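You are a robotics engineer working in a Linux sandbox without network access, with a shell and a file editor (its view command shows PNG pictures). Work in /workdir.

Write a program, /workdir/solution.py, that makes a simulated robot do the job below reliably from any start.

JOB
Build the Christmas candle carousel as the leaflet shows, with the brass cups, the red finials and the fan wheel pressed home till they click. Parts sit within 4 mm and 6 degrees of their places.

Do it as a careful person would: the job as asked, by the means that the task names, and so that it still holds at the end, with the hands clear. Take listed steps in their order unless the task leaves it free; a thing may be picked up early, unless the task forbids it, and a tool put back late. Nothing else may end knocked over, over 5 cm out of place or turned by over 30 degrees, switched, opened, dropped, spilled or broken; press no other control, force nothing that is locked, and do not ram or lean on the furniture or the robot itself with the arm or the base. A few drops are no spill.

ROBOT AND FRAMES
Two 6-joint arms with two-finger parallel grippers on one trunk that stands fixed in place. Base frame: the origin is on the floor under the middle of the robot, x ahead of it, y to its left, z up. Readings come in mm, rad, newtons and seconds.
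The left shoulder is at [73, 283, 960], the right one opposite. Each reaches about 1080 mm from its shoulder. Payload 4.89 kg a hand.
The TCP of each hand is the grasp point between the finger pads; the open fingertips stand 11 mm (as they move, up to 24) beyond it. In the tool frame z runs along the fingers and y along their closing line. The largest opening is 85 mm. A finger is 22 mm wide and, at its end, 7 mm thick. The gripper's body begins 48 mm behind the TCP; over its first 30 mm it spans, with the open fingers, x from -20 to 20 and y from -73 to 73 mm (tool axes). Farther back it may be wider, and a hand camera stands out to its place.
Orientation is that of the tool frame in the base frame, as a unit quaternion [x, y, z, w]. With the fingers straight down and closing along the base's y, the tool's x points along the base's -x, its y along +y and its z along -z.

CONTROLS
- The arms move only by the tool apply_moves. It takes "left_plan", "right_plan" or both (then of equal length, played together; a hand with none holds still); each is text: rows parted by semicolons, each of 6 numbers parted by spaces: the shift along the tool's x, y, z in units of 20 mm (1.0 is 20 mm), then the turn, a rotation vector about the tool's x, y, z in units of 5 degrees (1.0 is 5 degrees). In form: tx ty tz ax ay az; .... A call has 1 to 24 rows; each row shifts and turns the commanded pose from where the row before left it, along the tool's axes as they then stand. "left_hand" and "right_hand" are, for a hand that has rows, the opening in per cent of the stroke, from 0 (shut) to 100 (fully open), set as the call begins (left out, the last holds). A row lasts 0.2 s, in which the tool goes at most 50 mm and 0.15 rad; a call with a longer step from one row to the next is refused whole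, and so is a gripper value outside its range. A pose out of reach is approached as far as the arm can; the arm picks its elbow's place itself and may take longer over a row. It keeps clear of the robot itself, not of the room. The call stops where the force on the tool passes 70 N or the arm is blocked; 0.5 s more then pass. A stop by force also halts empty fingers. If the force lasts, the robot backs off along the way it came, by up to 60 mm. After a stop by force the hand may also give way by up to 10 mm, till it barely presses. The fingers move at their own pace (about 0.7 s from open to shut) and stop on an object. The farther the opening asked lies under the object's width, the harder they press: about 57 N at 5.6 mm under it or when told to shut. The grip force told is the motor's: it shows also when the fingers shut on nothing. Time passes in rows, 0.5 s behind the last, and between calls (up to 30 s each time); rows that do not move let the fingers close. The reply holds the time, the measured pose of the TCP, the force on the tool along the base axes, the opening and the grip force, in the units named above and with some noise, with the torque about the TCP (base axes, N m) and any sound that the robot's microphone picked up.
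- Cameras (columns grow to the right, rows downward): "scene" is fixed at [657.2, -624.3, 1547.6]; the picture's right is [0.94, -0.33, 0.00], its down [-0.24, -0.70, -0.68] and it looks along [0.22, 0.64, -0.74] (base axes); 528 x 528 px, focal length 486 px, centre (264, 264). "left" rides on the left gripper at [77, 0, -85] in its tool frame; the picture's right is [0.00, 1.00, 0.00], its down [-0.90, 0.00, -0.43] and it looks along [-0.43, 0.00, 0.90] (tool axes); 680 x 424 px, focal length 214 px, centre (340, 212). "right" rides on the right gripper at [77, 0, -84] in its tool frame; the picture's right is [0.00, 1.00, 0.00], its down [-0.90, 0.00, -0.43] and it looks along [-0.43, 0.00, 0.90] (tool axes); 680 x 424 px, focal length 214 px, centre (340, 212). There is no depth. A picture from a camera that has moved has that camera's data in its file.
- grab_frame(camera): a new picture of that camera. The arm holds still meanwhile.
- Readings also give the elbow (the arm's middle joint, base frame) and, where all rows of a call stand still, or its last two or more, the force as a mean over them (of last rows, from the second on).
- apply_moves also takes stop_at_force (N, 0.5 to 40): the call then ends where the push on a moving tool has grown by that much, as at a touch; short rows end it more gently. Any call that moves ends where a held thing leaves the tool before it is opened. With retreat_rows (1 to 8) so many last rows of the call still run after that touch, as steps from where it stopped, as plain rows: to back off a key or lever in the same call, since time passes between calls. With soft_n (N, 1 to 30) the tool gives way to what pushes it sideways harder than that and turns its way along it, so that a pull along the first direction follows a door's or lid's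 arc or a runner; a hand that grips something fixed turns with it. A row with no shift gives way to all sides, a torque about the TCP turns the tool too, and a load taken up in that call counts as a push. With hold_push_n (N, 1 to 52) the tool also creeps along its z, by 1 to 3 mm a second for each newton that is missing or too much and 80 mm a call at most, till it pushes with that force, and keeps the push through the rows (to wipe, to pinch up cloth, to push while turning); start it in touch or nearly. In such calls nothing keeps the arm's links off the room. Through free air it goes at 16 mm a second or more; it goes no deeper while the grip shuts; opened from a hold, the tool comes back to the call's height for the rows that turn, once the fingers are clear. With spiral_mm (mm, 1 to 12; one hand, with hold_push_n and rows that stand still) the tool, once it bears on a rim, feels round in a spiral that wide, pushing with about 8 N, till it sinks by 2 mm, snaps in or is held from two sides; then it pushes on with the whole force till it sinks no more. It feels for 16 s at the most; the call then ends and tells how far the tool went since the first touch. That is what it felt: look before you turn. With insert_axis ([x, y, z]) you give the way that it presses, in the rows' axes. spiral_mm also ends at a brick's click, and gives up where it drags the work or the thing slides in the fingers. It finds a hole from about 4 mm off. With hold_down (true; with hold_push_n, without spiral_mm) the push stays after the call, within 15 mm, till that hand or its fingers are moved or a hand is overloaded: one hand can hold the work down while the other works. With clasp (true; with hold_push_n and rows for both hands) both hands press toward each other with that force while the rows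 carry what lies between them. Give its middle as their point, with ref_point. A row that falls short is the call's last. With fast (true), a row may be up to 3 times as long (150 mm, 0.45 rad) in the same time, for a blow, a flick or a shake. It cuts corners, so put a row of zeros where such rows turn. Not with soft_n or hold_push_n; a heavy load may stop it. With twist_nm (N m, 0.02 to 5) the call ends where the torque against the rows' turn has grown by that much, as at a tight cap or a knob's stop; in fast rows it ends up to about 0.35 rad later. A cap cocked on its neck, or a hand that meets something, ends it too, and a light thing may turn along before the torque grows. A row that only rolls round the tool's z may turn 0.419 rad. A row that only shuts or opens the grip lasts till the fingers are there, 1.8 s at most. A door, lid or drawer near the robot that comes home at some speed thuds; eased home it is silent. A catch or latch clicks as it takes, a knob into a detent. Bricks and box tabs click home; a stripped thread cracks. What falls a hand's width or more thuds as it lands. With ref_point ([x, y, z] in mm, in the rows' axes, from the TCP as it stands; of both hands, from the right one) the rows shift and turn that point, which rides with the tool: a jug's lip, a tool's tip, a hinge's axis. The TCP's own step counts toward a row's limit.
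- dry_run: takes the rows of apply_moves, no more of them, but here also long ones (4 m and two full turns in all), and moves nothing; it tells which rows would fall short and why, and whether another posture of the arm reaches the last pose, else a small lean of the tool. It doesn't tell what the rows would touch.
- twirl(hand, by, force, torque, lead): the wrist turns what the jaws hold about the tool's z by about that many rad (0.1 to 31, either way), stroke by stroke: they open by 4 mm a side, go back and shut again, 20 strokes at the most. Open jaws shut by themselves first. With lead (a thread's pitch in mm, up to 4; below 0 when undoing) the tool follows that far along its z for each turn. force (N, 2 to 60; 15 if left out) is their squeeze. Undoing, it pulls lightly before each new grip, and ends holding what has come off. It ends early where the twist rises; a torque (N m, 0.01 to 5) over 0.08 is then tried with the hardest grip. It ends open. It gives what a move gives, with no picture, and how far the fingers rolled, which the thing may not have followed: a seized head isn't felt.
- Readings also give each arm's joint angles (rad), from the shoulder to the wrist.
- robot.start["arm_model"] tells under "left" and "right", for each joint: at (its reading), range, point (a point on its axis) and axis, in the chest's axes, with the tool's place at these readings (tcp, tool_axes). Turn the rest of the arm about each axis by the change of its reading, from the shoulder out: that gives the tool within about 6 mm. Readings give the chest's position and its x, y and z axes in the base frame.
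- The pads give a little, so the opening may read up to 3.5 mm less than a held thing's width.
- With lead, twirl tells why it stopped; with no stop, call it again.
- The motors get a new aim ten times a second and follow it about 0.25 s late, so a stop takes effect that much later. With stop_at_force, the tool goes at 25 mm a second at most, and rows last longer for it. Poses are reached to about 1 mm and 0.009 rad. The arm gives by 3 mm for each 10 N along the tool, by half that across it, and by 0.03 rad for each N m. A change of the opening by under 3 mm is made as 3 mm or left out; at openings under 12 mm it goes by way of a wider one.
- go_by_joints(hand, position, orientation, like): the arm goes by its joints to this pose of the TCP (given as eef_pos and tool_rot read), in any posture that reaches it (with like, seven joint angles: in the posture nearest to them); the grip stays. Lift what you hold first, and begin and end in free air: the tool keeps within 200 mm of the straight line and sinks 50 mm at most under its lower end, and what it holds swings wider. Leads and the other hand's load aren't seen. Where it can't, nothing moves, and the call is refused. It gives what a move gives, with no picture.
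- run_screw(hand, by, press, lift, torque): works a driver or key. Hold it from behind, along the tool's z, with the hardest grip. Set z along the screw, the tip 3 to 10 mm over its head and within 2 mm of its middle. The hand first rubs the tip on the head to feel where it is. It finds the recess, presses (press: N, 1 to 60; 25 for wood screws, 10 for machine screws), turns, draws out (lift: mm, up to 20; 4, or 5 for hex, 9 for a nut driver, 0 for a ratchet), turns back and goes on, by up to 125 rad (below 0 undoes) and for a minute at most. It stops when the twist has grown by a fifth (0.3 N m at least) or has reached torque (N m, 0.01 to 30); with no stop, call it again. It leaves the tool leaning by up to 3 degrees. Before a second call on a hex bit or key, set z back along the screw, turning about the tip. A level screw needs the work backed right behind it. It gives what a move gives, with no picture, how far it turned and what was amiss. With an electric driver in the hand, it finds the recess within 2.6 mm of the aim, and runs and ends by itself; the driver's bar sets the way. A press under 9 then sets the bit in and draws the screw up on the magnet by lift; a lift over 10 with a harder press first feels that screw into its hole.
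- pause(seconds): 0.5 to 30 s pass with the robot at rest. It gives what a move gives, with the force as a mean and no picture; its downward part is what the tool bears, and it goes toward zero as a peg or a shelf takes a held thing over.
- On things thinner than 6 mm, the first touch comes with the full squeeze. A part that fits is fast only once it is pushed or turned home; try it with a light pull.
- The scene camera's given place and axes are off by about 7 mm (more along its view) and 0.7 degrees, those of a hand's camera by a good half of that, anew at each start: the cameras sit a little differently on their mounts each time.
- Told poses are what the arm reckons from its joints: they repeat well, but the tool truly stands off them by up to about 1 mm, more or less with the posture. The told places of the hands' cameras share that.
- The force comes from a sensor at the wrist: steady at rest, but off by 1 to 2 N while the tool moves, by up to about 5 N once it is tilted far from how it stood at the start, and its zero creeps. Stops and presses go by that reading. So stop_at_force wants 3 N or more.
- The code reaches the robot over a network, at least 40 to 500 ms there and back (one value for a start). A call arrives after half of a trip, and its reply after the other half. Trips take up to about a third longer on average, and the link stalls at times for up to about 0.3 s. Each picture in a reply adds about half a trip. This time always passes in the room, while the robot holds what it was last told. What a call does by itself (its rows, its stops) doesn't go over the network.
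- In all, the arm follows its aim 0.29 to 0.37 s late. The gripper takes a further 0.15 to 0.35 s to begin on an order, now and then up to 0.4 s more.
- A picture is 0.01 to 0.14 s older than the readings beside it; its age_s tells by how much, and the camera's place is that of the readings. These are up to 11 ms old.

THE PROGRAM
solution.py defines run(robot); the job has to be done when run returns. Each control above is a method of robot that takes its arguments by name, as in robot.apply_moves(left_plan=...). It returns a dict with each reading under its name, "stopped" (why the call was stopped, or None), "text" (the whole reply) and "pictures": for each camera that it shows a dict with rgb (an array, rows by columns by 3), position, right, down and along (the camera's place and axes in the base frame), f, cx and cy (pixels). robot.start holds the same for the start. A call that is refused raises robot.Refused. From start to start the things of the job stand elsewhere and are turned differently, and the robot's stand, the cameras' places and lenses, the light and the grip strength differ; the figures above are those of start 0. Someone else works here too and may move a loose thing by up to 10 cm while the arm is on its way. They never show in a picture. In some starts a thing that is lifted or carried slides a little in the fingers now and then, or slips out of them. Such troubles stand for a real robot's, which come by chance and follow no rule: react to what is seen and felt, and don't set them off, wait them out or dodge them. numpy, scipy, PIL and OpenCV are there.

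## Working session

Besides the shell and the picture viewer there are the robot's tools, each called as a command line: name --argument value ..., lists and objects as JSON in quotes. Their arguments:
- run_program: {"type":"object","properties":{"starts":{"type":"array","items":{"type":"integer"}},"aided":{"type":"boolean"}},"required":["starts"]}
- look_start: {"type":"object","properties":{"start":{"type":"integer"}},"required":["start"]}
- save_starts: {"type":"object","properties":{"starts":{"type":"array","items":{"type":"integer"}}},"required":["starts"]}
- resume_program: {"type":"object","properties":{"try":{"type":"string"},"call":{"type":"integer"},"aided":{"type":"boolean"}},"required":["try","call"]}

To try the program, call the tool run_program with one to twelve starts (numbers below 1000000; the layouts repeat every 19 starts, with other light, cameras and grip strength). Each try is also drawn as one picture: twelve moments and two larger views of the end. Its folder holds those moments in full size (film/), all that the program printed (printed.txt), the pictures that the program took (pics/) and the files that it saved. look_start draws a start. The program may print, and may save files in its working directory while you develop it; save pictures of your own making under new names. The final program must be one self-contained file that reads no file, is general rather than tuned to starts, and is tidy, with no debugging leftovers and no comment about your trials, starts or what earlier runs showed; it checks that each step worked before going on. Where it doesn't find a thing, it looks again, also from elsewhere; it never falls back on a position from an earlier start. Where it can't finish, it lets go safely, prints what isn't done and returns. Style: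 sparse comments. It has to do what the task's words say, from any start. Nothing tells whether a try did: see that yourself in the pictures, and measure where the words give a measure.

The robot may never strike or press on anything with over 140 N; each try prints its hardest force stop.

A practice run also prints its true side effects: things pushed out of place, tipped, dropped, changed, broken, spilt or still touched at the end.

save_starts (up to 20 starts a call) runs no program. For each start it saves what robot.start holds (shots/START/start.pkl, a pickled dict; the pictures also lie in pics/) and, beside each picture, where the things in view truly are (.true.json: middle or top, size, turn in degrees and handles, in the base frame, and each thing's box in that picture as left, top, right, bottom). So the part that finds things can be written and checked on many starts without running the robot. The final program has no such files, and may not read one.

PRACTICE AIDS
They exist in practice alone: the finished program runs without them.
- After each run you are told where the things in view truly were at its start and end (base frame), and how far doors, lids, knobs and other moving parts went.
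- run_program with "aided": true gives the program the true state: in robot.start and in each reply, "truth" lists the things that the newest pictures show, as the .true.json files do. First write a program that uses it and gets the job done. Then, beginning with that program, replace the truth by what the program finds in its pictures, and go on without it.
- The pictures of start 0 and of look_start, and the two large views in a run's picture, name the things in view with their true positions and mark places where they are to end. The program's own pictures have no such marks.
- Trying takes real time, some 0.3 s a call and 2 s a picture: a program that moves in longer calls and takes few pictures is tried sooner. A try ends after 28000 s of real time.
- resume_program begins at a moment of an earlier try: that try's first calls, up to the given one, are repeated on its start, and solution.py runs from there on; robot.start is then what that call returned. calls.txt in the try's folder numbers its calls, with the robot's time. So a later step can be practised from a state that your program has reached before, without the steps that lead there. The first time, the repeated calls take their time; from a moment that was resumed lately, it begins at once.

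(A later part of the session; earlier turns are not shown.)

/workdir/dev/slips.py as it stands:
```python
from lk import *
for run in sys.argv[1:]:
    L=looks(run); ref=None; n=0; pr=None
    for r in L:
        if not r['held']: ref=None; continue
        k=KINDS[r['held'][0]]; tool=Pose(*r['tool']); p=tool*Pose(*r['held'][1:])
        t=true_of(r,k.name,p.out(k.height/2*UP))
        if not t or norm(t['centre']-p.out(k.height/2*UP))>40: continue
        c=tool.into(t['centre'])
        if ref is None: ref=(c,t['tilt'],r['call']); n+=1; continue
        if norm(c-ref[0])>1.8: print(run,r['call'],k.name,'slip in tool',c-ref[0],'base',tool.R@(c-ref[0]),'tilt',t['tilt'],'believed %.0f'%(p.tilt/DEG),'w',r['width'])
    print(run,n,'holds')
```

run_program --starts '[0,1,5,6,7,8,9,12,15,16]' --aided true

```text
start 0: the program ran to its end; ended at 2589 s after 1177 calls; force stops 0; side effects: none; picture: runs/011_start0/film.png
truly, at the start (base frame, mm): carousel base middle [953.0, 55.0, 750.0], turned -92.0 degrees; turntable middle [988.0, -273.0, 831.0], turned 143.0 degrees; fir tree middle [780.0, 523.0, 772.0], turned -134.0 degrees; fir tree middle [891.0, 177.0, 751.0], turned -114.0 degrees; fir tree middle [828.0, 483.0, 772.0], turned 91.0 degrees; pillar middle [860.0, 381.0, 821.0], turned -97.0 degrees; pillar middle [853.0, 322.0, 821.0], turned -97.0 degrees; cross bar middle [796.0, 95.0, 747.0], turned -84.0 degrees; candle middle [859.0, -107.0, 778.0], turned -90.0 degrees; candle middle [859.0, -169.0, 778.0], turned -90.0 degrees; candle middle [859.0, -231.0, 778.0], turned -90.0 degrees; candle middle [859.0, -293.0, 778.0], turned -90.0 degrees; star middle [727.0, 422.0, 770.0], turned -84.0 degrees; finial middle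 [724.0, 201.0, 750.0], turned -47.0 degrees; finial middle [738.0, -192.0, 750.0], turned 38.0 degrees; candle cup middle [736.0, -76.0, 754.0], turned -135.0 degrees
truly, at the end (base frame, mm): carousel base middle [808.0, 48.0, 750.0], turned -90.0 degrees; turntable middle [808.0, 48.0, 839.0], turned 150.0 degrees; fir tree middle [773.0, 48.0, 800.0], turned -169.0 degrees; fir tree middle [826.0, 18.0, 800.0], turned -161.0 degrees; fir tree middle [825.0, 78.0, 800.0], turned -23.0 degrees; pillar middle [808.0, 128.0, 821.0], turned -162.0 degrees; pillar middle [808.0, -32.0, 821.0], turned -141.0 degrees; cross bar middle [808.0, 48.0, 877.0], turned -91.0 degrees; candle middle [739.0, 96.0, 799.0], turned 178.0 degrees; candle middle [876.0, 96.0, 799.0], turned -107.0 degrees; candle middle [876.0, -1.0, 799.0], turned -129.0 degrees; candle middle [738.0, 0.0, 799.0], turned -29.0 degrees; star middle [808.0, 48.0, 970.0], turned 90.0 degrees; finial middle [808.0, 128.0, 898.0], turned -128.0 degrees; finial middle [808.0, -32.0, 898.0], turned -170.0 degrees; candle cup middle [739.0, 96.0, 765.0], turned -136.0 degrees
76 TROUBLE the cross bar slipped out
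337 TROUBLE the cup does not go in
450 TROUBLE the cup does not go in
709 TROUBLE the cross bar slipped out
838 TROUBLE the finial slipped out
1076 TROUBLE no cup is found
1109 TROUBLE no cup is found
1142 TROUBLE no cup is found
1175 TROUBLE no cup is found
Not done: cup

start 1: the simulator could not run this start; take another

start 5: the simulator could not run this start; take another

start 6: the program ran to its end; ended at 1704 s after 758 calls; force stops 0; side effects: none; picture: runs/011_start6/film.png
truly, at the start (base frame, mm): carousel base middle [930.0, -31.0, 750.0], turned -92.0 degrees; turntable middle [935.0, -327.0, 827.0], turned 87.0 degrees; fir tree middle [678.0, 367.0, 772.0], turned 155.0 degrees; fir tree middle [752.0, 51.0, 772.0], turned 58.0 degrees; fir tree middle [821.0, 415.0, 772.0], turned 135.0 degrees; pillar middle [792.0, 303.0, 821.0], turned -88.0 degrees; pillar middle [794.0, 243.0, 821.0], turned -88.0 degrees; cross bar middle [770.0, 4.0, 747.0], turned -99.0 degrees; candle middle [787.0, -195.0, 778.0], turned -93.0 degrees; candle middle [784.0, -257.0, 778.0], turned -93.0 degrees; candle middle [780.0, -319.0, 778.0], turned -93.0 degrees; candle middle [776.0, -381.0, 778.0], turned -93.0 degrees; star middle [669.0, 167.0, 770.0], turned -63.0 degrees; finial middle [840.0, 484.0, 750.0], turned 30.0 degrees; finial middle [687.0, 94.0, 750.0], turned 133.0 degrees; candle cup middle [875.0, -181.0, 754.0], turned 51.0 degrees
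truly, at the end (base frame, mm): carousel base middle [764.0, 12.0, 750.0], turned -92.0 degrees; turntable middle [764.0, 12.0, 839.0], turned 28.0 degrees; fir tree middle [780.0, -19.0, 800.0], turned -127.0 degrees; fir tree middle [782.0, 41.0, 800.0], turned -44.0 degrees; fir tree middle [729.0, 13.0, 800.0], turned 104.0 degrees; pillar middle [760.0, -68.0, 822.0], turned -76.0 degrees; pillar middle [767.0, 92.0, 822.0], turned -108.0 degrees; cross bar middle [764.0, 12.0, 877.0], turned -92.0 degrees; candle middle [693.0, -33.0, 799.0], turned -116.0 degrees; candle middle [831.0, -39.0, 799.0], turned 61.0 degrees; candle middle [697.0, 63.0, 799.0], turned -151.0 degrees; candle middle [834.0, 58.0, 799.0], turned -63.0 degrees; star middle [764.0, 11.0, 970.0], turned -93.0 degrees; finial middle [767.0, 92.0, 898.0], turned 120.0 degrees; finial middle [760.0, -68.0, 898.0], turned -35.0 degrees; candle cup middle [693.0, -33.0, 765.0], turned 70.0 degrees
68 TROUBLE the finial is not where it was
137 TROUBLE the fingers met something at the turntable
513 TROUBLE the finial is not where it was
The carousel is built.

start 7: the simulator could not run this start; take another

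start 8: the program ran to its end; ended at 1734 s after 784 calls; force stops 0; side effects: none; picture: runs/011_start8/film.png
truly, at the start (base frame, mm): carousel base middle [889.0, 18.0, 750.0], turned -91.0 degrees; turntable middle [886.0, -416.0, 831.0], turned 173.0 degrees; fir tree middle [613.0, 368.0, 772.0], turned -137.0 degrees; fir tree middle [671.0, 372.0, 772.0], turned 82.0 degrees; fir tree middle [797.0, 407.0, 772.0], turned -64.0 degrees; pillar middle [743.0, 325.0, 821.0], turned -90.0 degrees; pillar middle [743.0, 265.0, 821.0], turned -90.0 degrees; cross bar middle [709.0, 18.0, 747.0], turned -82.0 degrees; candle middle [759.0, -207.0, 778.0], turned -90.0 degrees; candle middle [759.0, -269.0, 778.0], turned -90.0 degrees; candle middle [759.0, -331.0, 778.0], turned -90.0 degrees; candle middle [759.0, -393.0, 778.0], turned -90.0 degrees; star middle [828.0, 179.0, 770.0], turned 67.0 degrees; finial middle [633.0, 284.0, 750.0], turned 118.0 degrees; finial middle [644.0, -187.0, 750.0], turned 10.0 degrees; candle cup middle [751.0, -134.0, 754.0], turned -114.0 degrees
truly, at the end (base frame, mm): carousel base middle [717.0, 9.0, 750.0], turned -92.0 degrees; turntable middle [717.0, 9.0, 839.0], turned 147.0 degrees; fir tree middle [733.0, -22.0, 800.0], turned -77.0 degrees; fir tree middle [736.0, 39.0, 800.0], turned 58.0 degrees; fir tree middle [682.0, 11.0, 800.0], turned -62.0 degrees; pillar middle [719.0, 89.0, 821.0], turned -130.0 degrees; pillar middle [714.0, -70.0, 821.0], turned -65.0 degrees; cross bar middle [717.0, 9.0, 877.0], turned -92.0 degrees; candle middle [784.0, -41.0, 799.0], turned 55.0 degrees; candle middle [649.0, 60.0, 799.0], turned -59.0 degrees; candle middle [787.0,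 56.0, 799.0], turned -66.0 degrees; candle middle [647.0, -37.0, 799.0], turned -33.0 degrees; star middle [717.0, 9.0, 970.0], turned 88.0 degrees; finial middle [714.0, -70.0, 898.0], turned -37.0 degrees; finial middle [719.0, 89.0, 898.0], turned -160.0 degrees; candle cup middle [784.0, -41.0, 765.0], turned -159.0 degrees
261 TROUBLE the cup does not go in
686 TROUBLE no star is found
718 TROUBLE no star is found
750 TROUBLE no star is found
782 TROUBLE no star is found
Not done: star

start 9: the program ran to its end; ended at 1621 s after 737 calls; force stops 0; side effects: none; picture: runs/011_start9/film.png
truly, at the start (base frame, mm): carousel base middle [877.0, 61.0, 750.0], turned -112.0 degrees; turntable middle [881.0, -291.0, 831.0], turned 161.0 degrees; fir tree middle [790.0, 443.0, 772.0], turned 112.0 degrees; fir tree middle [643.0, 364.0, 772.0], turned 64.0 degrees; fir tree middle [619.0, 200.0, 772.0], turned -123.0 degrees; pillar middle [743.0, 375.0, 821.0], turned -90.0 degrees; pillar middle [743.0, 315.0, 821.0], turned -90.0 degrees; cross bar middle [693.0, 53.0, 747.0], turned -84.0 degrees; candle middle [759.0, -157.0, 778.0], turned -90.0 degrees; candle middle [759.0, -219.0, 778.0], turned -90.0 degrees; candle middle [759.0, -281.0, 778.0], turned -90.0 degrees; candle middle [759.0, -343.0, 778.0], turned -90.0 degrees; star middle [859.0, 489.0, 770.0], turned 149.0 degrees; finial middle [635.0, -40.0, 750.0], turned -136.0 degrees; finial middle [874.0, -396.0, 750.0], turned -161.0 degrees; candle cup middle [819.0, -166.0, 754.0], turned 90.0 degrees
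truly, at the end (base frame, mm): carousel base middle [729.0, 70.0, 750.0], turned -113.0 degrees; turntable middle [728.0, 70.0, 839.0], turned 127.0 degrees; fir tree middle [696.0, 84.0, 800.0], turned 134.0 degrees; fir tree middle [756.0, 91.0, 800.0], turned -71.0 degrees; fir tree middle [733.0, 36.0, 800.0], turned -83.0 degrees; pillar middle [697.0, -3.0, 821.0], turned -156.0 degrees; pillar middle [760.0, 144.0, 821.0], turned -138.0 degrees; cross bar middle [729.0, 70.0, 877.0], turned -113.0 degrees; candle middle [811.0, 88.0, 799.0], turned 61.0 degrees; candle middle [646.0, 53.0, 799.0], turned -157.0 degrees; candle middle [684.0, 142.0, 799.0], turned 174.0 degrees; candle middle [773.0, -1.0, 799.0], turned 67.0 degrees; star middle [728.0, 70.0, 970.0], turned -113.0 degrees; finial middle [760.0, 144.0, 898.0], turned 165.0 degrees; finial middle [697.0, -3.0, 898.0], turned -52.0 degrees; candle cup middle [773.0, -1.0, 765.0], turned -151.0 degrees
231 TROUBLE the cup does not go in
The carousel is built.

start 12: the simulator could not run this start; take another

start 15: the program ran to its end; ended at 1808 s after 645 calls; force stops 0; side effects: none; picture: runs/011_start15/film.png
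truly, at the start (base frame, mm): carousel base middle [887.0, 63.0, 750.0], turned -86.0 degrees; turntable middle [967.0, -321.0, 831.0], turned 125.0 degrees; fir tree middle [744.0, 503.0, 772.0], turned 71.0 degrees; fir tree middle [872.0, 521.0, 772.0], turned -167.0 degrees; fir tree middle [782.0, 418.0, 783.0], turned -54.0 degrees; pillar middle [837.0, 479.0, 821.0], turned -89.0 degrees; pillar middle [838.0, 419.0, 821.0], turned -89.0 degrees; cross bar middle [744.0, 138.0, 747.0], turned -88.0 degrees; candle middle [809.0, -107.0, 778.0], turned -90.0 degrees; candle middle [809.0, -169.0, 778.0], turned -90.0 degrees; candle middle [809.0, -231.0, 778.0], turned -90.0 degrees; candle middle [809.0, -293.0, 778.0], turned -90.0 degrees; star middle [708.0, 6.0, 770.0], turned -33.0 degrees; finial middle [733.0, -46.0, 750.0], turned 164.0 degrees; finial middle [866.0, -97.0, 750.0], turned -172.0 degrees; candle cup middle [686.0, -124.0, 754.0], turned 167.0 degrees
truly, at the end (base frame, mm): carousel base middle [765.0, 46.0, 750.0], turned -85.0 degrees; turntable middle [765.0, 46.0, 839.0], turned 155.0 degrees; fir tree middle [730.0, 43.0, 800.0], turned 81.0 degrees; fir tree middle [785.0, 17.0, 800.0], turned 52.0 degrees; fir tree middle [779.0, 78.0, 800.0], turned 161.0 degrees; pillar middle [771.0, -33.0, 821.0], turned -162.0 degrees; pillar middle [758.0, 126.0, 821.0], turned -117.0 degrees; cross bar middle [765.0, 46.0, 877.0], turned -86.0 degrees; candle middle [830.0, 100.0, 799.0], turned 160.0 degrees; candle middle [700.0, -7.0, 799.0], turned -122.0 degrees; candle middle [692.0, 89.0, 799.0], turned -151.0 degrees; candle middle [838.0, 4.0, 799.0], turned -75.0 degrees; star middle [764.0, 46.0, 970.0], turned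 -85.0 degrees; finial middle [758.0, 126.0, 898.0], turned -145.0 degrees; finial middle [771.0, -33.0, 898.0], turned 149.0 degrees; candle cup middle [830.0, 100.0, 765.0], turned -151.0 degrees
The carousel is built.

start 16: the program did not end by itself; ended at 294 s after 128 calls; force stops 0; side effects: cc turntable is still touched; picture: runs/011_start16/film.png
truly, at the start (base frame, mm): carousel base middle [948.0, 134.0, 750.0], turned 103.0 degrees; turntable middle [968.0, -65.0, 837.0], turned -83.0 degrees; fir tree middle [677.0, 475.0, 772.0], turned -61.0 degrees; fir tree middle [672.0, 540.0, 772.0], turned -163.0 degrees; fir tree middle [676.0, 43.0, 772.0], turned 49.0 degrees; pillar middle [793.0, 475.0, 821.0], turned -90.0 degrees; pillar middle [793.0, 415.0, 821.0], turned -90.0 degrees; cross bar middle [786.0, 132.0, 747.0], turned -89.0 degrees; candle middle [815.0, -36.0, 778.0], turned -90.0 degrees; candle middle [815.0, -98.0, 778.0], turned -90.0 degrees; candle middle [815.0, -160.0, 778.0], turned -90.0 degrees; candle middle [815.0, -222.0, 778.0], turned -90.0 degrees; star middle [689.0, 406.0, 770.0], turned 31.0 degrees; finial middle [846.0, 613.0, 750.0], turned -110.0 degrees; finial middle [944.0, -164.0, 750.0], turned -124.0 degrees; candle cup middle [699.0, -169.0, 754.0], turned 98.0 degrees
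truly, at the end (base frame, mm): carousel base middle [764.0, 106.0, 750.0], turned 103.0 degrees; turntable middle [765.0, 106.0, 878.0], turned -77.0 degrees; fir tree middle [677.0, 475.0, 772.0], turned -61.0 degrees; fir tree middle [672.0, 540.0, 772.0], turned -163.0 degrees; fir tree middle [699.0, 271.0, 773.0], turned 75.0 degrees; pillar middle [793.0, 475.0, 821.0], turned -90.0 degrees; pillar middle [793.0, 415.0, 821.0], turned -90.0 degrees; cross bar middle [771.0, 727.0, 747.0], turned 30.0 degrees; candle middle [815.0, -36.0, 778.0], turned -90.0 degrees; candle middle [815.0, -98.0, 778.0], turned -90.0 degrees; candle middle [815.0, -160.0, 778.0], turned -90.0 degrees; candle middle [815.0, -222.0, 778.0], turned -90.0 degrees; star middle [689.0, 406.0, 770.0], turned 31.0 degrees; finial middle [846.0, 613.0, 750.0], turned -110.0 degrees; finial middle [944.0, -164.0, 750.0], turned -124.0 degrees; candle cup middle [699.0, -169.0, 754.0], turned 98.0 degrees
53 TROUBLE the cross bar is not where it was
```

```bash
cd /workdir/runs; ls -d 011*; for s in 1 5 7 12 16; do ls 011_start$s 2>/dev/null | tr '\n' ' '; echo; tail -n 3 011_start$s/log.txt 2>/dev/null| cut -c1-150; done; cat 011_start16/printed.txt; tail -n 3 011_start16/calls.txt; cd ../dev; python3 slips.py 011_start0 011_start6 011_start8 011_start9 011_start15 | cut -c1-150; free -m; dmesg 2>/dev/null | tail -3
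```

```text
011_start0
011_start1
011_start12
011_start15
011_start16
011_start5
011_start6
011_start7
011_start8
011_start9
log.txt looks.pkl moves.txt pics printed.txt solution.py 
32 55 found cup 0.65 [ 719.4 -253.9  751.9] 47 | true [ 677. -334.  754.] y130 t0
32 55 target [768.  12. 740.] [895.1  59.7 740. ] ['cross bar', 'finial', 'cup', 'star']
32 55 PLAN star t0 left lean 0 c0.5 [682.  78. 795.] t0 r18 s601 24 -> spot t0 [890. 238. 795.] t0 r-3 s743 24
log.txt looks.pkl moves.txt pics printed.txt solution.py 
580 1264 found candle 0.66 [784.3 -61.  775.7] 0 | true [785. -62. 778.] y-86 t0
580 1264 cost finial [[11]]
580 1264 PLAN finial t88 right lean 38 c2.0 [ 721. -327.  766.] t50 r-4 s416 38 -> spot t0 [ 811. -341.  768.] t38 r40 s730 38
log.txt looks.pkl moves.txt pics printed.txt solution.py 
400 945 sits cup 0.54 [-0.3 -0.3 -0.9] 0.2 
400 945 sits pillar 0.75 [ 0.   0.  -0.2] 0.1 
400 945 sits pillar 0.72 [ 0.  -0.2  0.4] 0.1 
log.txt looks.pkl moves.txt pics printed.txt solution.py 
42 97 held finial 0.68 [-0.2  0.  -0. ] 0.0 0.70 [-1.3  0.1  1.2] 4.2 at [771.  170.3 746.5] 92 | true [770. 171. 750.] y-110 t90
46 102 held finial 0.70 [-0.2  0.   0. ] 0.0 0.72 [-1.2  0.1  1.1] 2.1 at [806.7 232.1 775.3] 90 | true [805. 232. 779.] y7 t88
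48 107 down finial [ 0.   0.  -3.1]
calls.txt film film.png log.txt looks.pkl moves.txt pics printed.txt solution.py 
122 266 refit turntable 0.88 0.92 [969.  -64.7 837.1] 0 moved [-0.3 -0.1 -0.1] | true [968. -65. 837.] y-83 t0
124 274 picked turntable right lean 30 w 7.7 err [ 0.1 -0.  -0.1]
125 274 held turntable 0.70 [ 0.  -0.  -0.1] 0.1 0.70 [-0.7 -0.  -0.3] 0.7 at [968.8 -64.8 836.9] 0 | true [968. -65. 837.] y-83 t0
53 TROUBLE the cross bar is not where it was
126 279.3 s apply_moves
127 288.2 s apply_moves
128 294.2 s apply_moves
011_start0 24 holds
011_start6 111 cross bar slip in tool [0.2 0.4 1.9] base [ 0.   0.5 -1.9] tilt 0 believed 0 w 25.9
011_start6 415 pillar slip in tool [-1.7  1.1  0.4] base [ 2.   0.  -0.4] tilt 1 believed 0 w 20.9
011_start6 434 pillar slip in tool [0.3 0.1 2.6] base [-0.3  0.2 -2.6] tilt 0 believed 0 w 20.9
011_start6 436 pillar slip in tool [1.  0.3 3.4] base [-0.6  0.8 -3.4] tilt 0 believed 0 w 20.9
011_start6 457 cross bar slip in tool [0.3 0.1 2.4] base [-0.2 -0.3 -2.4] tilt 0 believed 0 w 25.9
011_start6 459 cross bar slip in tool [-0.1 -0.2  2.7] base [ 0.2  0.1 -2.7] tilt 0 believed 0 w 25.9
011_start6 557 finial slip in tool [-1.4 -0.8  1. ] base [ 1.6  0.4 -1. ] tilt 90 believed 90 w 19.7
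011_start6 26 holds
011_start8 18 holds
011_start9 171 cup slip in tool [ 4.2 -0.1  0.7] base [-3.8 -1.6 -0.7] tilt 1 believed 0 w 20.8
011_start9 177 cup slip in tool [ 4.7  0.1 -0.1] base [-4.4 -1.6  0.1] tilt 1 believed 0 w 20.8
011_start9 182 cup slip in tool [ 3.8 -0.7 -0.1] base [-3.3 -2.   0.1] tilt 1 believed 0 w 20.8
011_start9 189 cup slip in tool [4.4 0.1 0.4] base [-4.1 -1.5 -0.4] tilt 1 believed 0 w 20.8
011_start9 194 cup slip in tool [ 3.5 -0.2 -0.1] base [-3.2 -1.4  0.1] tilt 1 believed 0 w 20.8
011_start9 201 cup slip in tool [ 3.6 -0.2  0. ] base [-3.3 -1.6 -0. ] tilt 1 believed 0 w 20.8
011_start9 207 cup slip in tool [ 4.  -0.2  0.4] base [-3.6 -1.7 -0.4] tilt 1 believed 0 w 20.8
011_start9 212 cup slip in tool [ 3.9 -0.3 -0.2] base [-3.5 -1.6  0.2] tilt 1 believed 0 w 20.8
011_start9 217 cup slip in tool [ 3.8 -0.2  0.5] base [-3.5 -1.5 -0.5] tilt 1 believed 0 w 20.8
011_start9 223 cup slip in tool [ 4.  -0.  -0.3] base [-3.7 -1.5  0.3] tilt 1 believed 0 w 20.8
011_start9 228 cup slip in tool [3.7 0.  0. ] base [-3.5 -1.3 -0. ] tilt 1 believed 0 w 20.8
011_start9 235 cup slip in tool [ 4.6 -0.6  0. ] base [-4.3 -1.7 -0. ] tilt 1 believed 0 w 20.8
011_start9 480 cross bar slip in tool [ 1.6 -1.3  0.1] base [-0.6  1.9 -0.4] tilt 1 believed 0 w 26.0
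011_start9 501 finial slip in tool [-0.6  1.  -2.1] base [0.  1.1 2.1] tilt 2 believed 0 w 20.0
011_start9 19 holds
011_start15 21 holds
               total        used        free      shared  buff/cache   available
Mem:            3987         433        3394          13         393        3554
Swap:              0           0           0
```

View /workdir/runs/011_start15/film.png

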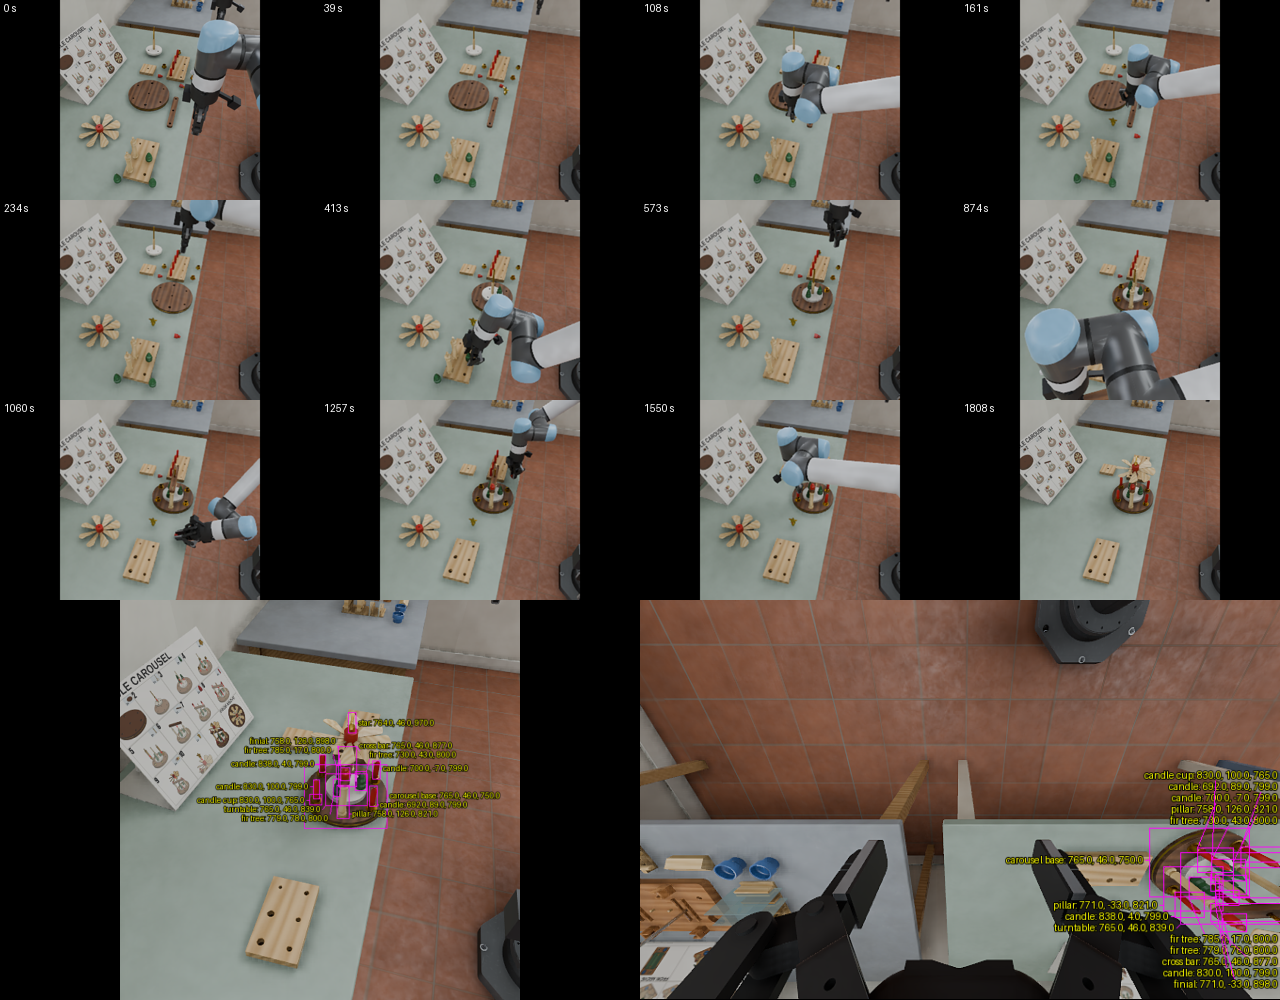

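```bash
cd /workdir/runs; cat > /workdir/dev/lg.sh <<'E'
#!/bin/bash
# lg.sh run from to [regex to drop]
awk -v a=$2 -v b=$3 '$1>=a && $1<=b' /workdir/runs/$1/log.txt | grep -vE "${4:-found|carousel}" | sed -E 's/ +/ /g; s/\[ /[/g; s/\. / /g; s/\.\]/]/g' | cut -c1-${W:-150}
E
cat > /workdir/dev/mv.sh <<'E'
#!/bin/bash
awk -v a=$2 -v b=$3 '$1>=a && $1<=b' /workdir/runs/$1/moves.txt | sed -E 's/ +/ /g; s/\[ /[/g; s/\. / /g; s/\.\]/]/g' | cut -c1-${W:-150}
E
chmod +x /workdir/dev/*.sh; L=/workdir/dev/lg.sh; M=/workdir/dev/mv.sh; $L 011_start0 60 76; $M 011_start0 68 78; $L 011_start0 108 108 "sits|carousel" | grep bar;  $L 011_start0 695 709; $M 011_start0 703 710; $L 011_start0 822 838;  $M 011_start0 832 839; echo; $L 011_start9 155 178
```

```text
62 134 held tree 0.72 [0.3 0 0.3] 0.1 0.73 [-0.3 -0 1.1] 0.3 at [927.6 475 775.5] 101 | true [926 475 775] y-54 t101
64 138 down tree [0 0 0.3]
67 142 other 0.83 [894.9 475 757.4] 101
67 142 refit tree 0.82 0.82 [926.6 474.7 751.7] 101 moved [0 -0 -0.3] | true [925 475 751] y-56 t101
67 142 PLAN cross bar t0 left lean 0 c1.1 [798 94 768] t0 r70 s697 44 -> spot t0 [855 664 768] t0 r-4 s723 44
70 151 refit cross bar 0.86 0.89 [797.2 94.5 748.3] 0 moved [-0.7 -0.2 1.3] | true [796 95 747] y-84 t0
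72 153 refit cross bar 0.85 0.88 [797.1 94.5 748.1] 1 moved [-0.2 -0 -0.2] | true [796 95 747] y-84 t0
74 158 picked cross bar left lean 0 w 26.0 err [-0.4 0 0.3]
75 158 held cross bar 0.83 [0.3 -0 0.5] -0.1 0.84 [0.4 -0 1 ] -0.3 at [797.1 94.1 748.1] 0 | true [796 95 747] y-84 t0
76 160 TROUBLE the cross bar slipped out
68 145.9 l [917.9 474.7 926.3] e [0 0.1 -0.7] 0.1 F [0.6 0.4 0 ] w 44.8 
69 150.9 l [797.9 93.9 799.8] e [-0.1 0.1 -1.4] 0.3 F [0.5 0.9 0.7] w 44.8 {'left_hand': 51.8}
71 153.4 l [797.1 93.6 782.3] e [-0.1 0.1 -0.1] 0.4 F [-0.2 0.3 0.6] w 44.8 
73 155.7 l [797 93.8 768.9] e [0 0.4 -0 ] 0.5 F [0.3 0.4 0.7] w 44.8 {'stop_at_force': 6}
74 157.7 l [797 93.8 769.2] e [0 0 0.3] 0.4 F [-0.1 0.3 1.3] w 26.0 {'left_hand': 0.0}
76 160.2 l [796.8 93.6 794 ] e [-0.2 -0.2 -0.2] 0.0 F [0 0 -0.5] w 0.0 stopped in row 3 (left hand): the held thing left the tool; the comman 
77 162.6 l [796.5 93.8 1000 ] e [-0.3 0.2 0 ] 0.0 F [0.8 0.3 0.1] w 0.0 
78 166.9 l [625.3 463.7 999.9] e [0.6 -0.1 -0.1] 0.3 F [0.4 0.2 0.4] w 85.2 {'left_hand': 100.0}
695 1584 touch pillar [-0.3 -1.2 -0 ] F [0.6 0.8 -0.2]
698 1588 sits pillar 0.75 [0.2 -0.2 0.4] 0.3 | true [808 -32 822] y-141 t0
698 1588 cost cross bar [[6]]
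698 1588 PLAN cross bar t1 left lean 0 c1.1 [857 666 767] t1 r-3 s723 44 -> SEAT [809 46 898] t0 r73 s749 44
702 1599 refit cross bar 0.86 0.9 [854.7 664.3 747.8] 0 moved [-1.7 -1.8 1.8] | true [853 664 747] y30 t0
704 1601 refit cross bar 0.87 0.89 [854.6 664.2 747.8] 0 moved [-0.1 -0 -0 ] | true [853 664 747] y30 t0
706 1606 picked cross bar left lean 0 w 26.0 err [-0.1 0 0.6]
707 1606 held cross bar 0.83 [0.3 -0 0.3] 0.3 0.84 [0.3 -0 0.5] 0.5 at [855.2 663.7 747.7] 1 | true [854 663 747] y30 t0
709 1610 TROUBLE the cross bar slipped out
703 1601.2 l [855.8 664.9 782.6] e [0.3 0.2 -0.2] 0.2 F [0.9 0 -0.3] w 44.4 
705 1603.7 l [855.6 663.9 768.9] e [0.2 -0.8 0.3] 0.3 F [1.2 -0.1 -0.7] w 44.4 {'stop_at_force': 6}
706 1605.7 l [855.6 664 769.2] e [0 0.1 0.3] 0.0 F [1 -0.1 -0.7] w 26.0 {'left_hand': 0.0}
708 1608.1 l [855.6 664.1 793.3] e [0 0.1 -0.9] 0.1 F [0.9 0.1 -1.5] w 26.0 
709 1609.8 l [855.8 663.9 915.7] e [0.2 -0.2 -68.7] 0.2 F [1 -0.2 -0.7] w 0.0 stopped in row 4 (left hand): the held thing left the tool; the comman 
710 1611.5 l [855.8 664.2 999.7] e [0 0.3 -0.3] 0.1 F [1.5 0.2 -0.9] w 0.0 
823 1866 held finial 0.71 [-0.2 0 -0.1] 0.0 0.72 [-0.5 0.1 0.4] -0.6 at [802 546 777] 90 | true [801 544 779] y-49 t89
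825 1870 down finial [0 0 -1.8]
828 1875 other 0.89 [805.5 533.6 746.9] 91
828 1875 refit finial 0.82 0.83 [805.4 546.2 748.8] 90 moved [5.2 -0.6 -1.3] | true [805 545 750] y0 t90
828 1875 cost finial [[11]]
828 1875 PLAN finial t90 left lean 30 c1.9 [806 559 765] t60 r-36 s742 38 -> spot t0 [784 468 769] t30 r-1 s507 38
830 1881 refit finial 0.77 0.78 [805.3 545.5 749.6] 90 moved [-0.2 -0.7 0.8] | true [805 545 750] y0 t90
832 1883 refit finial 0.78 0.81 [805.1 545.5 749.4] 90 moved [-0 -0 -0.1] | true [805 545 750] y0 t90
834 1888 picked finial left lean 30 w 19.6 err [-0 0 0.5]
835 1888 held finial 0.47 [0.4 -0 0.6] 0.0 0.48 [-3.3 -0 6.2] 2.5 at [805.1 546.1 748.7] 90 | true [805 545 750] y0 t90
838 1895 TROUBLE the finial slipped out
833 1886.0 l [805.2 558.1 765.5] e [0 0.2 0 ] 0.3 F [3.4 0.5 -0.8] w 38.0 {'stop_at_force': 6}
834 1888.1 l [805.2 558.3 765.8] e [0 0.2 0.3] 0.2 F [3 0.2 -0.8] w 19.6 {'left_hand': 0.0}
836 1890.4 l [805.2 558.3 789.6] e [0 0 -1.2] 0.2 F [3.4 -0.2 -1.1] w 19.6 
837 1891.7 l [805 558 797.3] e [-0.2 -0.3 0.2] 0.0 F [2.8 0.5 -0.9] w 19.6 
838 1895.4 l [797.6 515 798 ] e [13.1 47.2 0.9] 56.4 F [2.6 0.1 -0.9] w 0.0 stopped in row 14 (left hand): the held thing left the tool; the comma 
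839 1897.7 l [797.2 514.9 999.9] e [-0.4 -0.1 -0.1] 0.3 F [2.5 0.2 -0.4] w 0.0 

155 358 refit cup 0.73 0.78 [819.8 -166.3 753.1] 0 moved [0.1 -0.1 -0 ] | true [819 -166 754] y90 t0
157 362 picked cup right lean 0 w 20.8 err [-0.2 -0 0.2]
158 362 held cup 0.58 [0.1 0.1 0.4] -0.1 0.58 [-1.3 0.1 2.4] -0.5 at [820 -166 753.5] 1 | true [819 -166 755] y90 t0
162 370 held cup 0.51 [0.2 0 0.4] -0.1 0.53 [-1 0 2.1] 0.4 at [649.3 53.1 800.2] 0 | true [649 53 801] y112 t1
164 372 held cup 0.51 [0.1 0 0.3] -0.0 0.51 [-1 -0.1 2 ] 0.7 at [650.4 55.2 783.7] 0 | true [650 55 785] y113 t1
167 376 aim (0, 0) [-0.4 -0.2 14.2]
168 378 touch cup [-0.4 -0.1 9 ] F [-0.1 -0.1 0 ]
171 381 held cup 0.55 [2.7 -0 1.9] -0.1 0.60 [3.1 0 2 ] -0.6 at [651.7 56 784.2] 0 | true [647 54 785] y114 t1
173 384 aim (0, 0) [0.4 -0.4 12.3]
174 386 touch cup [0.5 -0.3 9.2] F [-0.4 0.6 1.3]
177 388 held cup 0.57 [2.7 -0 1.8] -0.1 0.62 [3.2 0.1 1.8] -1.2 at [651.3 56 784.5] 0 | true [646 54 786] y114 t1
178 390 aim (2.2, 0) [-2.8 -0.6 12.5]
```

```bash
cd /workdir/runs; L=/workdir/dev/lg.sh; M=/workdir/dev/mv.sh; $L 011_start9 140 270 "found|sits t|held|refit|other|cost" | head -42;  $M 011_start9 165 171
```

```text
141 326 carousel 0.75 [731.8 70.8 739.6] 66.7 | true [733 72 750] y-113 t0
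143 328 carousel 0.75 [732 70.8 739.5] 66.7 | true [733 72 750] y-113 t0
144 330 aim (0, 0) [-0.4 0.5 11.9]
145 333 touch tree [-0.2 0.1 -1.5] F [-0.3 -0.1 1.4]
148 337 PLAN cup t0 right lean 0 c0.8 [819 -167 778] t0 r7 s692 39 -> SEAT [650 54 789] t0 r7 s649 39
157 362 picked cup right lean 0 w 20.8 err [-0.2 -0 0.2]
162 370 carousel 0.67 [732.8 72.6 739.6] 66.8 | true [733 72 750] y-113 t0
164 372 carousel 0.69 [733.1 72.6 739.3] 66.7 | true [733 72 750] y-113 t0
167 376 aim (0, 0) [-0.4 -0.2 14.2]
168 378 touch cup [-0.4 -0.1 9 ] F [-0.1 -0.1 0 ]
171 381 carousel 0.71 [733.3 72.7 739.3] 66.3 | true [733 72 750] y-113 t0
173 384 aim (0, 0) [0.4 -0.4 12.3]
174 386 touch cup [0.5 -0.3 9.2] F [-0.4 0.6 1.3]
177 388 carousel 0.72 [733.3 72.8 739.4] 66.0 | true [733 72 750] y-113 t0
178 390 aim (2.2, 0) [-2.8 -0.6 12.5]
179 392 touch cup [-2.6 -0.6 8.9] F [1.2 0.6 1.4]
182 395 carousel 0.73 [733.1 72.8 739.4] 65.9 | true [733 72 750] y-113 t0
185 401 aim (-2.2, 0) [1.8 1.5 12.1]
186 403 touch cup [1.9 0.8 9 ] F [0.6 -0.3 -0.1]
189 405 carousel 0.73 [733 72.7 739.3] 66.0 | true [733 72 750] y-113 t0
190 407 aim (0, 2) [-0.9 1.5 12.9]
191 409 touch cup [-1 1.6 9.1] F [-0.6 0.9 1.5]
194 412 carousel 0.73 [733 72.7 739.3] 66.0 | true [733 72 750] y-113 t0
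197 416 aim (0, -2) [1.1 -2.2 12.5]
198 418 touch cup [0.7 -2.4 9 ] F [-0.2 0.8 0.4]
201 421 carousel 0.72 [733.1 72.8 739.4] 65.9 | true [733 72 750] y-113 t0
203 424 aim (4.2, 0) [-4.1 -1.7 12.9]
204 426 touch cup [-3.8 -1.3 9.1] F [-1 0.1 0.8]
207 429 carousel 0.72 [733.2 72.6 739.4] 65.9 | true [733 72 750] y-113 t0
208 431 aim (-4.2, 0) [4.1 1.5 12.4]
209 433 touch cup [4.7 1.1 7 ] F [-0.1 0.8 0.5]
212 435 carousel 0.71 [733.1 72.7 739.4] 65.9 | true [733 72 750] y-113 t0
213 438 aim (2.2, 2) [-3.3 1.2 10.8]
214 439 touch cup [-2.7 1.2 9 ] F [0.4 0.5 0.5]
217 442 carousel 0.72 [733 72.7 739.3] 65.9 | true [733 72 750] y-113 t0
219 445 aim (-2.2, -2) [2.6 -1.1 12.4]
220 447 touch cup [2.8 -1.2 8.9] F [0.1 -0.2 -0.8]
223 449 carousel 0.72 [733 72.8 739.3] 65.9 | true [733 72 750] y-113 t0
224 451 aim (2.2, -2) [-1.2 -3 12.1]
225 453 touch cup [-1.1 -2.7 9.1] F [-0.7 0.1 0.1]
228 455 carousel 0.72 [733 72.9 739.3] 66.0 | true [733 72 750] y-113 t0
229 457 aim (-2.2, 2) [1.1 2.9 12.2]
165 373.6 r [651.1 54.7 803.5] e [0.5 -0.6 0.7] 0.3 F [-0.2 0 0.1] w 20.8 
166 374.9 r [650.4 55.9 802.3] e [-0.2 0.6 -0.5] 0.5 F [-0.8 0.1 -0.2] w 20.8 
167 376.2 r [650.2 55.2 803.5] e [-0.4 -0.1 0.7] 0.3 F [0.1 0.4 -0.2] w 20.8 
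168 378.1 r [650.2 55.3 798.3] e [-0.4 -0 14 ] 0.3 F [0 0.3 -0.2] w 20.8 stopped in row 6 (right hand): the force on the tool changed by as muc {'stop
169 379.2 r [650 55.3 803.3] e [-0.2 0 0 ] 0.0 F [-0.1 0.1 -1.5] w 20.8 
170 380.6 r [651.7 55.6 809.2] e [1.1 0.3 -0.1] 0.5 F [0.3 0 -0.8] w 20.8 
```

```bash
cd /workdir/runs; L=/workdir/dev/lg.sh; M=/workdir/dev/mv.sh; W=120 $L 011_start0 255 285 "found|sits t|other|cost|carousel|aim" | head -14; echo; W=120 $L 011_start0 370 400 "found|sits|other|cost|carousel|aim" | head -14; echo;  W=120 $L 011_start8 180 210 "found|sits t|other|cost|carousel|aim" | head -14; echo; $L 011_start6 55 68; $L 011_start6 99 99 "sits|carousel" | grep finial; $L 011_start6 128 137; $M 011_start6 135 138;  $L 011_start6 500 513; $L 011_start16 48 53
```

```text
255 564 held tree 0.65 [-0.5 -0.1 0.1] -0.1 0.67 [-1.7 -0.1 2 ] -1.8 at [830.4 17.8 818.4] 0 | true [830 18 817] y-160 t
257 569 touch tree [0.6 -0.6 -0 ] F [-0.2 0.6 1 ]
260 573 PLAN cup t0 right lean 0 c0.8 [797 -378 779] t0 r-1 s629 39 -> SEAT [744 1 789] t0 r-7 s695 39
265 591 refit cup 0.7 0.73 [796.9 -378.3 753.7] 0 moved [-0 0.1 -0.5] 
267 594 refit cup 0.73 0.75 [797 -378.3 753.6] 0 moved [0.1 0 -0.1] 
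269 598 picked cup right lean 0 w 20.8 err [0.6 -0 0.7]
270 598 held cup 0.67 [-0.5 -0 -0 ] -0.1 0.67 [-1.7 -0 1.7] -0.7 at [797 -378.2 753.5] 1 
274 605 held cup 0.47 [-0.4 0 0 ] 0.0 0.49 [-2.3 0.2 3 ] 1.1 at [745.3 1 800.5] 0 | true [736 -76 754] y-135 t0
276 608 held cup 0.47 [-0.4 0 -0 ] 0.0 0.47 [-1.8 0.1 2.1] 0.9 at [743.8 0.3 783.9] 0 | true [736 -76 754] y-135 t0
278 612 touch cup [0.3 -0.1 9.6] F [-0.1 0.1 1.5]
281 615 held cup 0.48 [-0.4 0 -0.1] 0.0 0.48 [-1.4 0 1.6] 1.2 at [747 2.9 783.3] 0 | true [736 -76 754] y-135 t0
283 619 touch cup [-0.3 0.2 9.5] F [0.6 -0.2 1.1]

377 773 PLAN cup t0 right lean 0 c0.8 [755 -428 779] t0 r-4 s586 39 -> SEAT [744 0 789] t0 r-7 s695 39
379 794 refit cup 0.73 0.76 [754.8 -428.3 754.5] 0 moved [-0.2 -0 -0.1] 
381 797 refit cup 0.74 0.73 [754.9 -428.3 754.4] 0 moved [0.1 0 -0.1] 
383 801 picked cup right lean 0 w 20.8 err [0.3 -0 0.1]
384 801 held cup 0.62 [-0.3 0 0.1] -0.1 0.62 [-1.4 0 1.7] -0.8 at [754.7 -428.3 754.1] 1 
388 809 held cup 0.48 [-0.2 0 0 ] -0.1 0.48 [-1.2 -0 1.6] -1.4 at [745 0.7 800.4] 0 | true [736 -76 754] y-135 t0
390 812 held cup 0.46 [-0.2 0 0.1] -0.1 0.47 [-1.6 0.1 2.3] -0.9 at [743.6 0.9 783.4] 0 | true [736 -76 754] y-135 t0
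392 816 touch cup [0.1 -0.1 10.1] F [0.3 -0.9 0.5]
395 819 held cup 0.48 [-0.1 0 0.1] -0.1 0.48 [-0.9 -0 1.2] -1.0 at [748.1 2.3 784.6] 0 | true [736 -76 754] y-135 t0
398 825 touch cup [0.1 -0.1 10.1] F [-0.3 0.1 0.3]

183 426 sits cup 0.77 [0.5 -0.1 -0.7] 1.6 
183 426 PLAN cup t0 right lean 0 c0.8 [836 -133 779] t0 r2 s719 39 -> SEAT [651 -36 789] t0 r-6 s596 39
186 432 refit cup 0.66 0.78 [835.9 -133.2 753.6] 0 moved [-0.2 -0.1 -0.4] | true [751 -134 754] y-114 t0
188 435 refit cup 0.7 0.78 [836.2 -133.2 753.3] 0 moved [0.3 -0 -0.2] | true [751 -134 754] y-114 t0
190 439 picked cup right lean 0 w 20.8 err [-0.2 -0 0.6]
191 439 held cup 0.63 [-0.4 -0 0.2] -0.1 0.67 [-2.4 -0.1 2.7] -1.8 at [835.9 -132.4 753.4] 1 | true [751 -134 754] y-114
195 446 held cup 0.49 [-0.2 -0 0.1] -0.0 0.53 [-2.3 0 2.9] 0.7 at [650.8 -35.9 800.1] 0 
197 448 held cup 0.51 [-0.1 -0 0.1] -0.0 0.53 [-1.1 0.1 1.5] 1.4 at [650.7 -34.9 783.7] 0 
199 452 touch cup [0.1 -0.7 6.8] F [-0.6 0.3 0.1]
202 455 held cup 0.50 [-0.2 -0 0.2] -0.0 0.54 [-2.9 0.1 4 ] 2.2 at [650.8 -34.5 784.4] 0 
204 458 touch cup [-0.4 0.5 9.3] F [0.4 1.2 1.1]
207 461 held cup 0.49 [-0.1 0 0.1] 0.1 0.51 [-2.3 0.1 3.3] 2.5 at [655 -32.2 783.5] 0 
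210 466 touch cup [-1.7 -0.7 9 ] F [0.4 0.5 1.1]

56 116 refit finial 0.72 0.86 [687.7 91 747.4] 90 moved [0.8 -0.7 -1.4] | true [687 94 750] y133 t90
58 120 picked finial left lean 90 w 19.7 err [-0 -0 0.6]
59 120 held finial 0.78 [-0.1 0.1 0 ] 0.1 0.80 [-0.3 0.2 -0 ] 4.4 at [687.8 91 747.3] 89 | true [687 94 750] y48 t90
63 128 held finial 0.00 [-0 0 0] -0.0 0.23 [-4 0.6 -15.5] -7.2 at [745.6 385.2 773.5] 90 | true [746 386 815] y99 t96
65 132 down finial [0 0 -6.1]
68 136 gone finial [749.5 384.8 750.1]
68 136 other 0.05 [749.5 395.8 750.1] 90
68 136 refit finial 0.0 0.0 [747 384.8 750.1] 90 moved [0 0 0] | true [705 376 750] y-20 t90
68 136 TROUBLE the finial is not where it was
99 187 found finial 0.74 [841 483.2 748.8] 92 | true [840 484 750] y30 t90
99 187 found finial 0.68 [705 375.3 749.1] 90 | true [705 376 750] y-20 t90
128 327 cost turntable [[3]]
128 327 PLAN turntable t18 right lean 10 c0.6 [931 -338 863] t8 r103 s764 26 -> SEAT [769 12 877] t10 r-52 s703 26
134 348 refit turntable 0.88 0.91 [934.3 -327.1 826.9] 18 moved [0.4 0.1 -0.4] | true [935 -327 827] y87 t18
136 351 refit turntable 0.89 0.92 [934.3 -327 826.4] 18 moved [0.1 -0 -0.5] | true [935 -327 827] y87 t18
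137 354 TROUBLE the fingers met something at the turntable
135 350.8 r [931.1 -338.5 891.1] e [0.4 -0.5 0.1] 0.3 F [0 0.5 0.6] w 25.9 
137 353.5 r [930.5 -338.4 867.4] e [-0.2 -0.6 4.8] 0.2 F [-0.8 0.4 1.7] w 25.9 stopped in row 6 (right hand): the force on the tool changed by as muc 
138 355.8 r [914.4 -336.8 1060.2] e [1.1 -0.1 0.2] 0.6 F [-0.8 1.4 0 ] w 25.9 
500 1194 held finial 0.59 [-0.1 0 0.4] -0.2 0.61 [-2.6 0.2 3.8] 1.2 at [760 -70.3 919.5] 0 | true [760 -68 921] y-35 t0
501 1196 aim (0, 0) [-0.2 0.5 16 ]
502 1199 touch finial [0.2 -0.3 -0.6] F [-0.8 0.3 6.6]
504 1202 pressed finial 'snap' F [-0.3 0.4 21.2] high -1.8
509 1208 sits finial 0.83 [0 -0.4 -1.1] 1.2 | true [760 -68 898] y-35 t0
509 1208 cost finial [[14]]
509 1208 PLAN finial t91 left lean 90 c1.0 [838 482 768] t1 r-16 s673 38 -> spot t90 [721 381 769] t0 r-37 s551 38
513 1219 gone finial [838.5 481.9 749.1]
513 1219 other 0.66 [828.8 475.9 749.3] 90
513 1219 refit finial 0.62 0.0 [840.5 483.1 749.2] 91 moved [-0.1 -0.2 0.1] | true [888 533 750] y123 t90
513 1219 TROUBLE the finial is not where it was
50 96 other 0.92 [700.9 271.2 738.9] 0
50 96 refit tree 0.86 0.86 [700.4 271.1 772.2] 0 moved [-0.7 0.1 -0.4] | true [699 271 773] y75 t0
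50 96 PLAN cross bar t0 left lean 0 c1.1 [788 135 767] t0 r77 s672 44 -> spot t0 [769 726 768] t0 r3 s663 44
53 104 gone cross bar [787.8 134.1 747.4]
53 104 refit cross bar 0.9 0.0 [787.9 133.8 746.6] 0 moved [0.1 -0.4 0.2] | true [812 187 747] y-88 t0
53 104 TROUBLE the cross bar is not where it was
```

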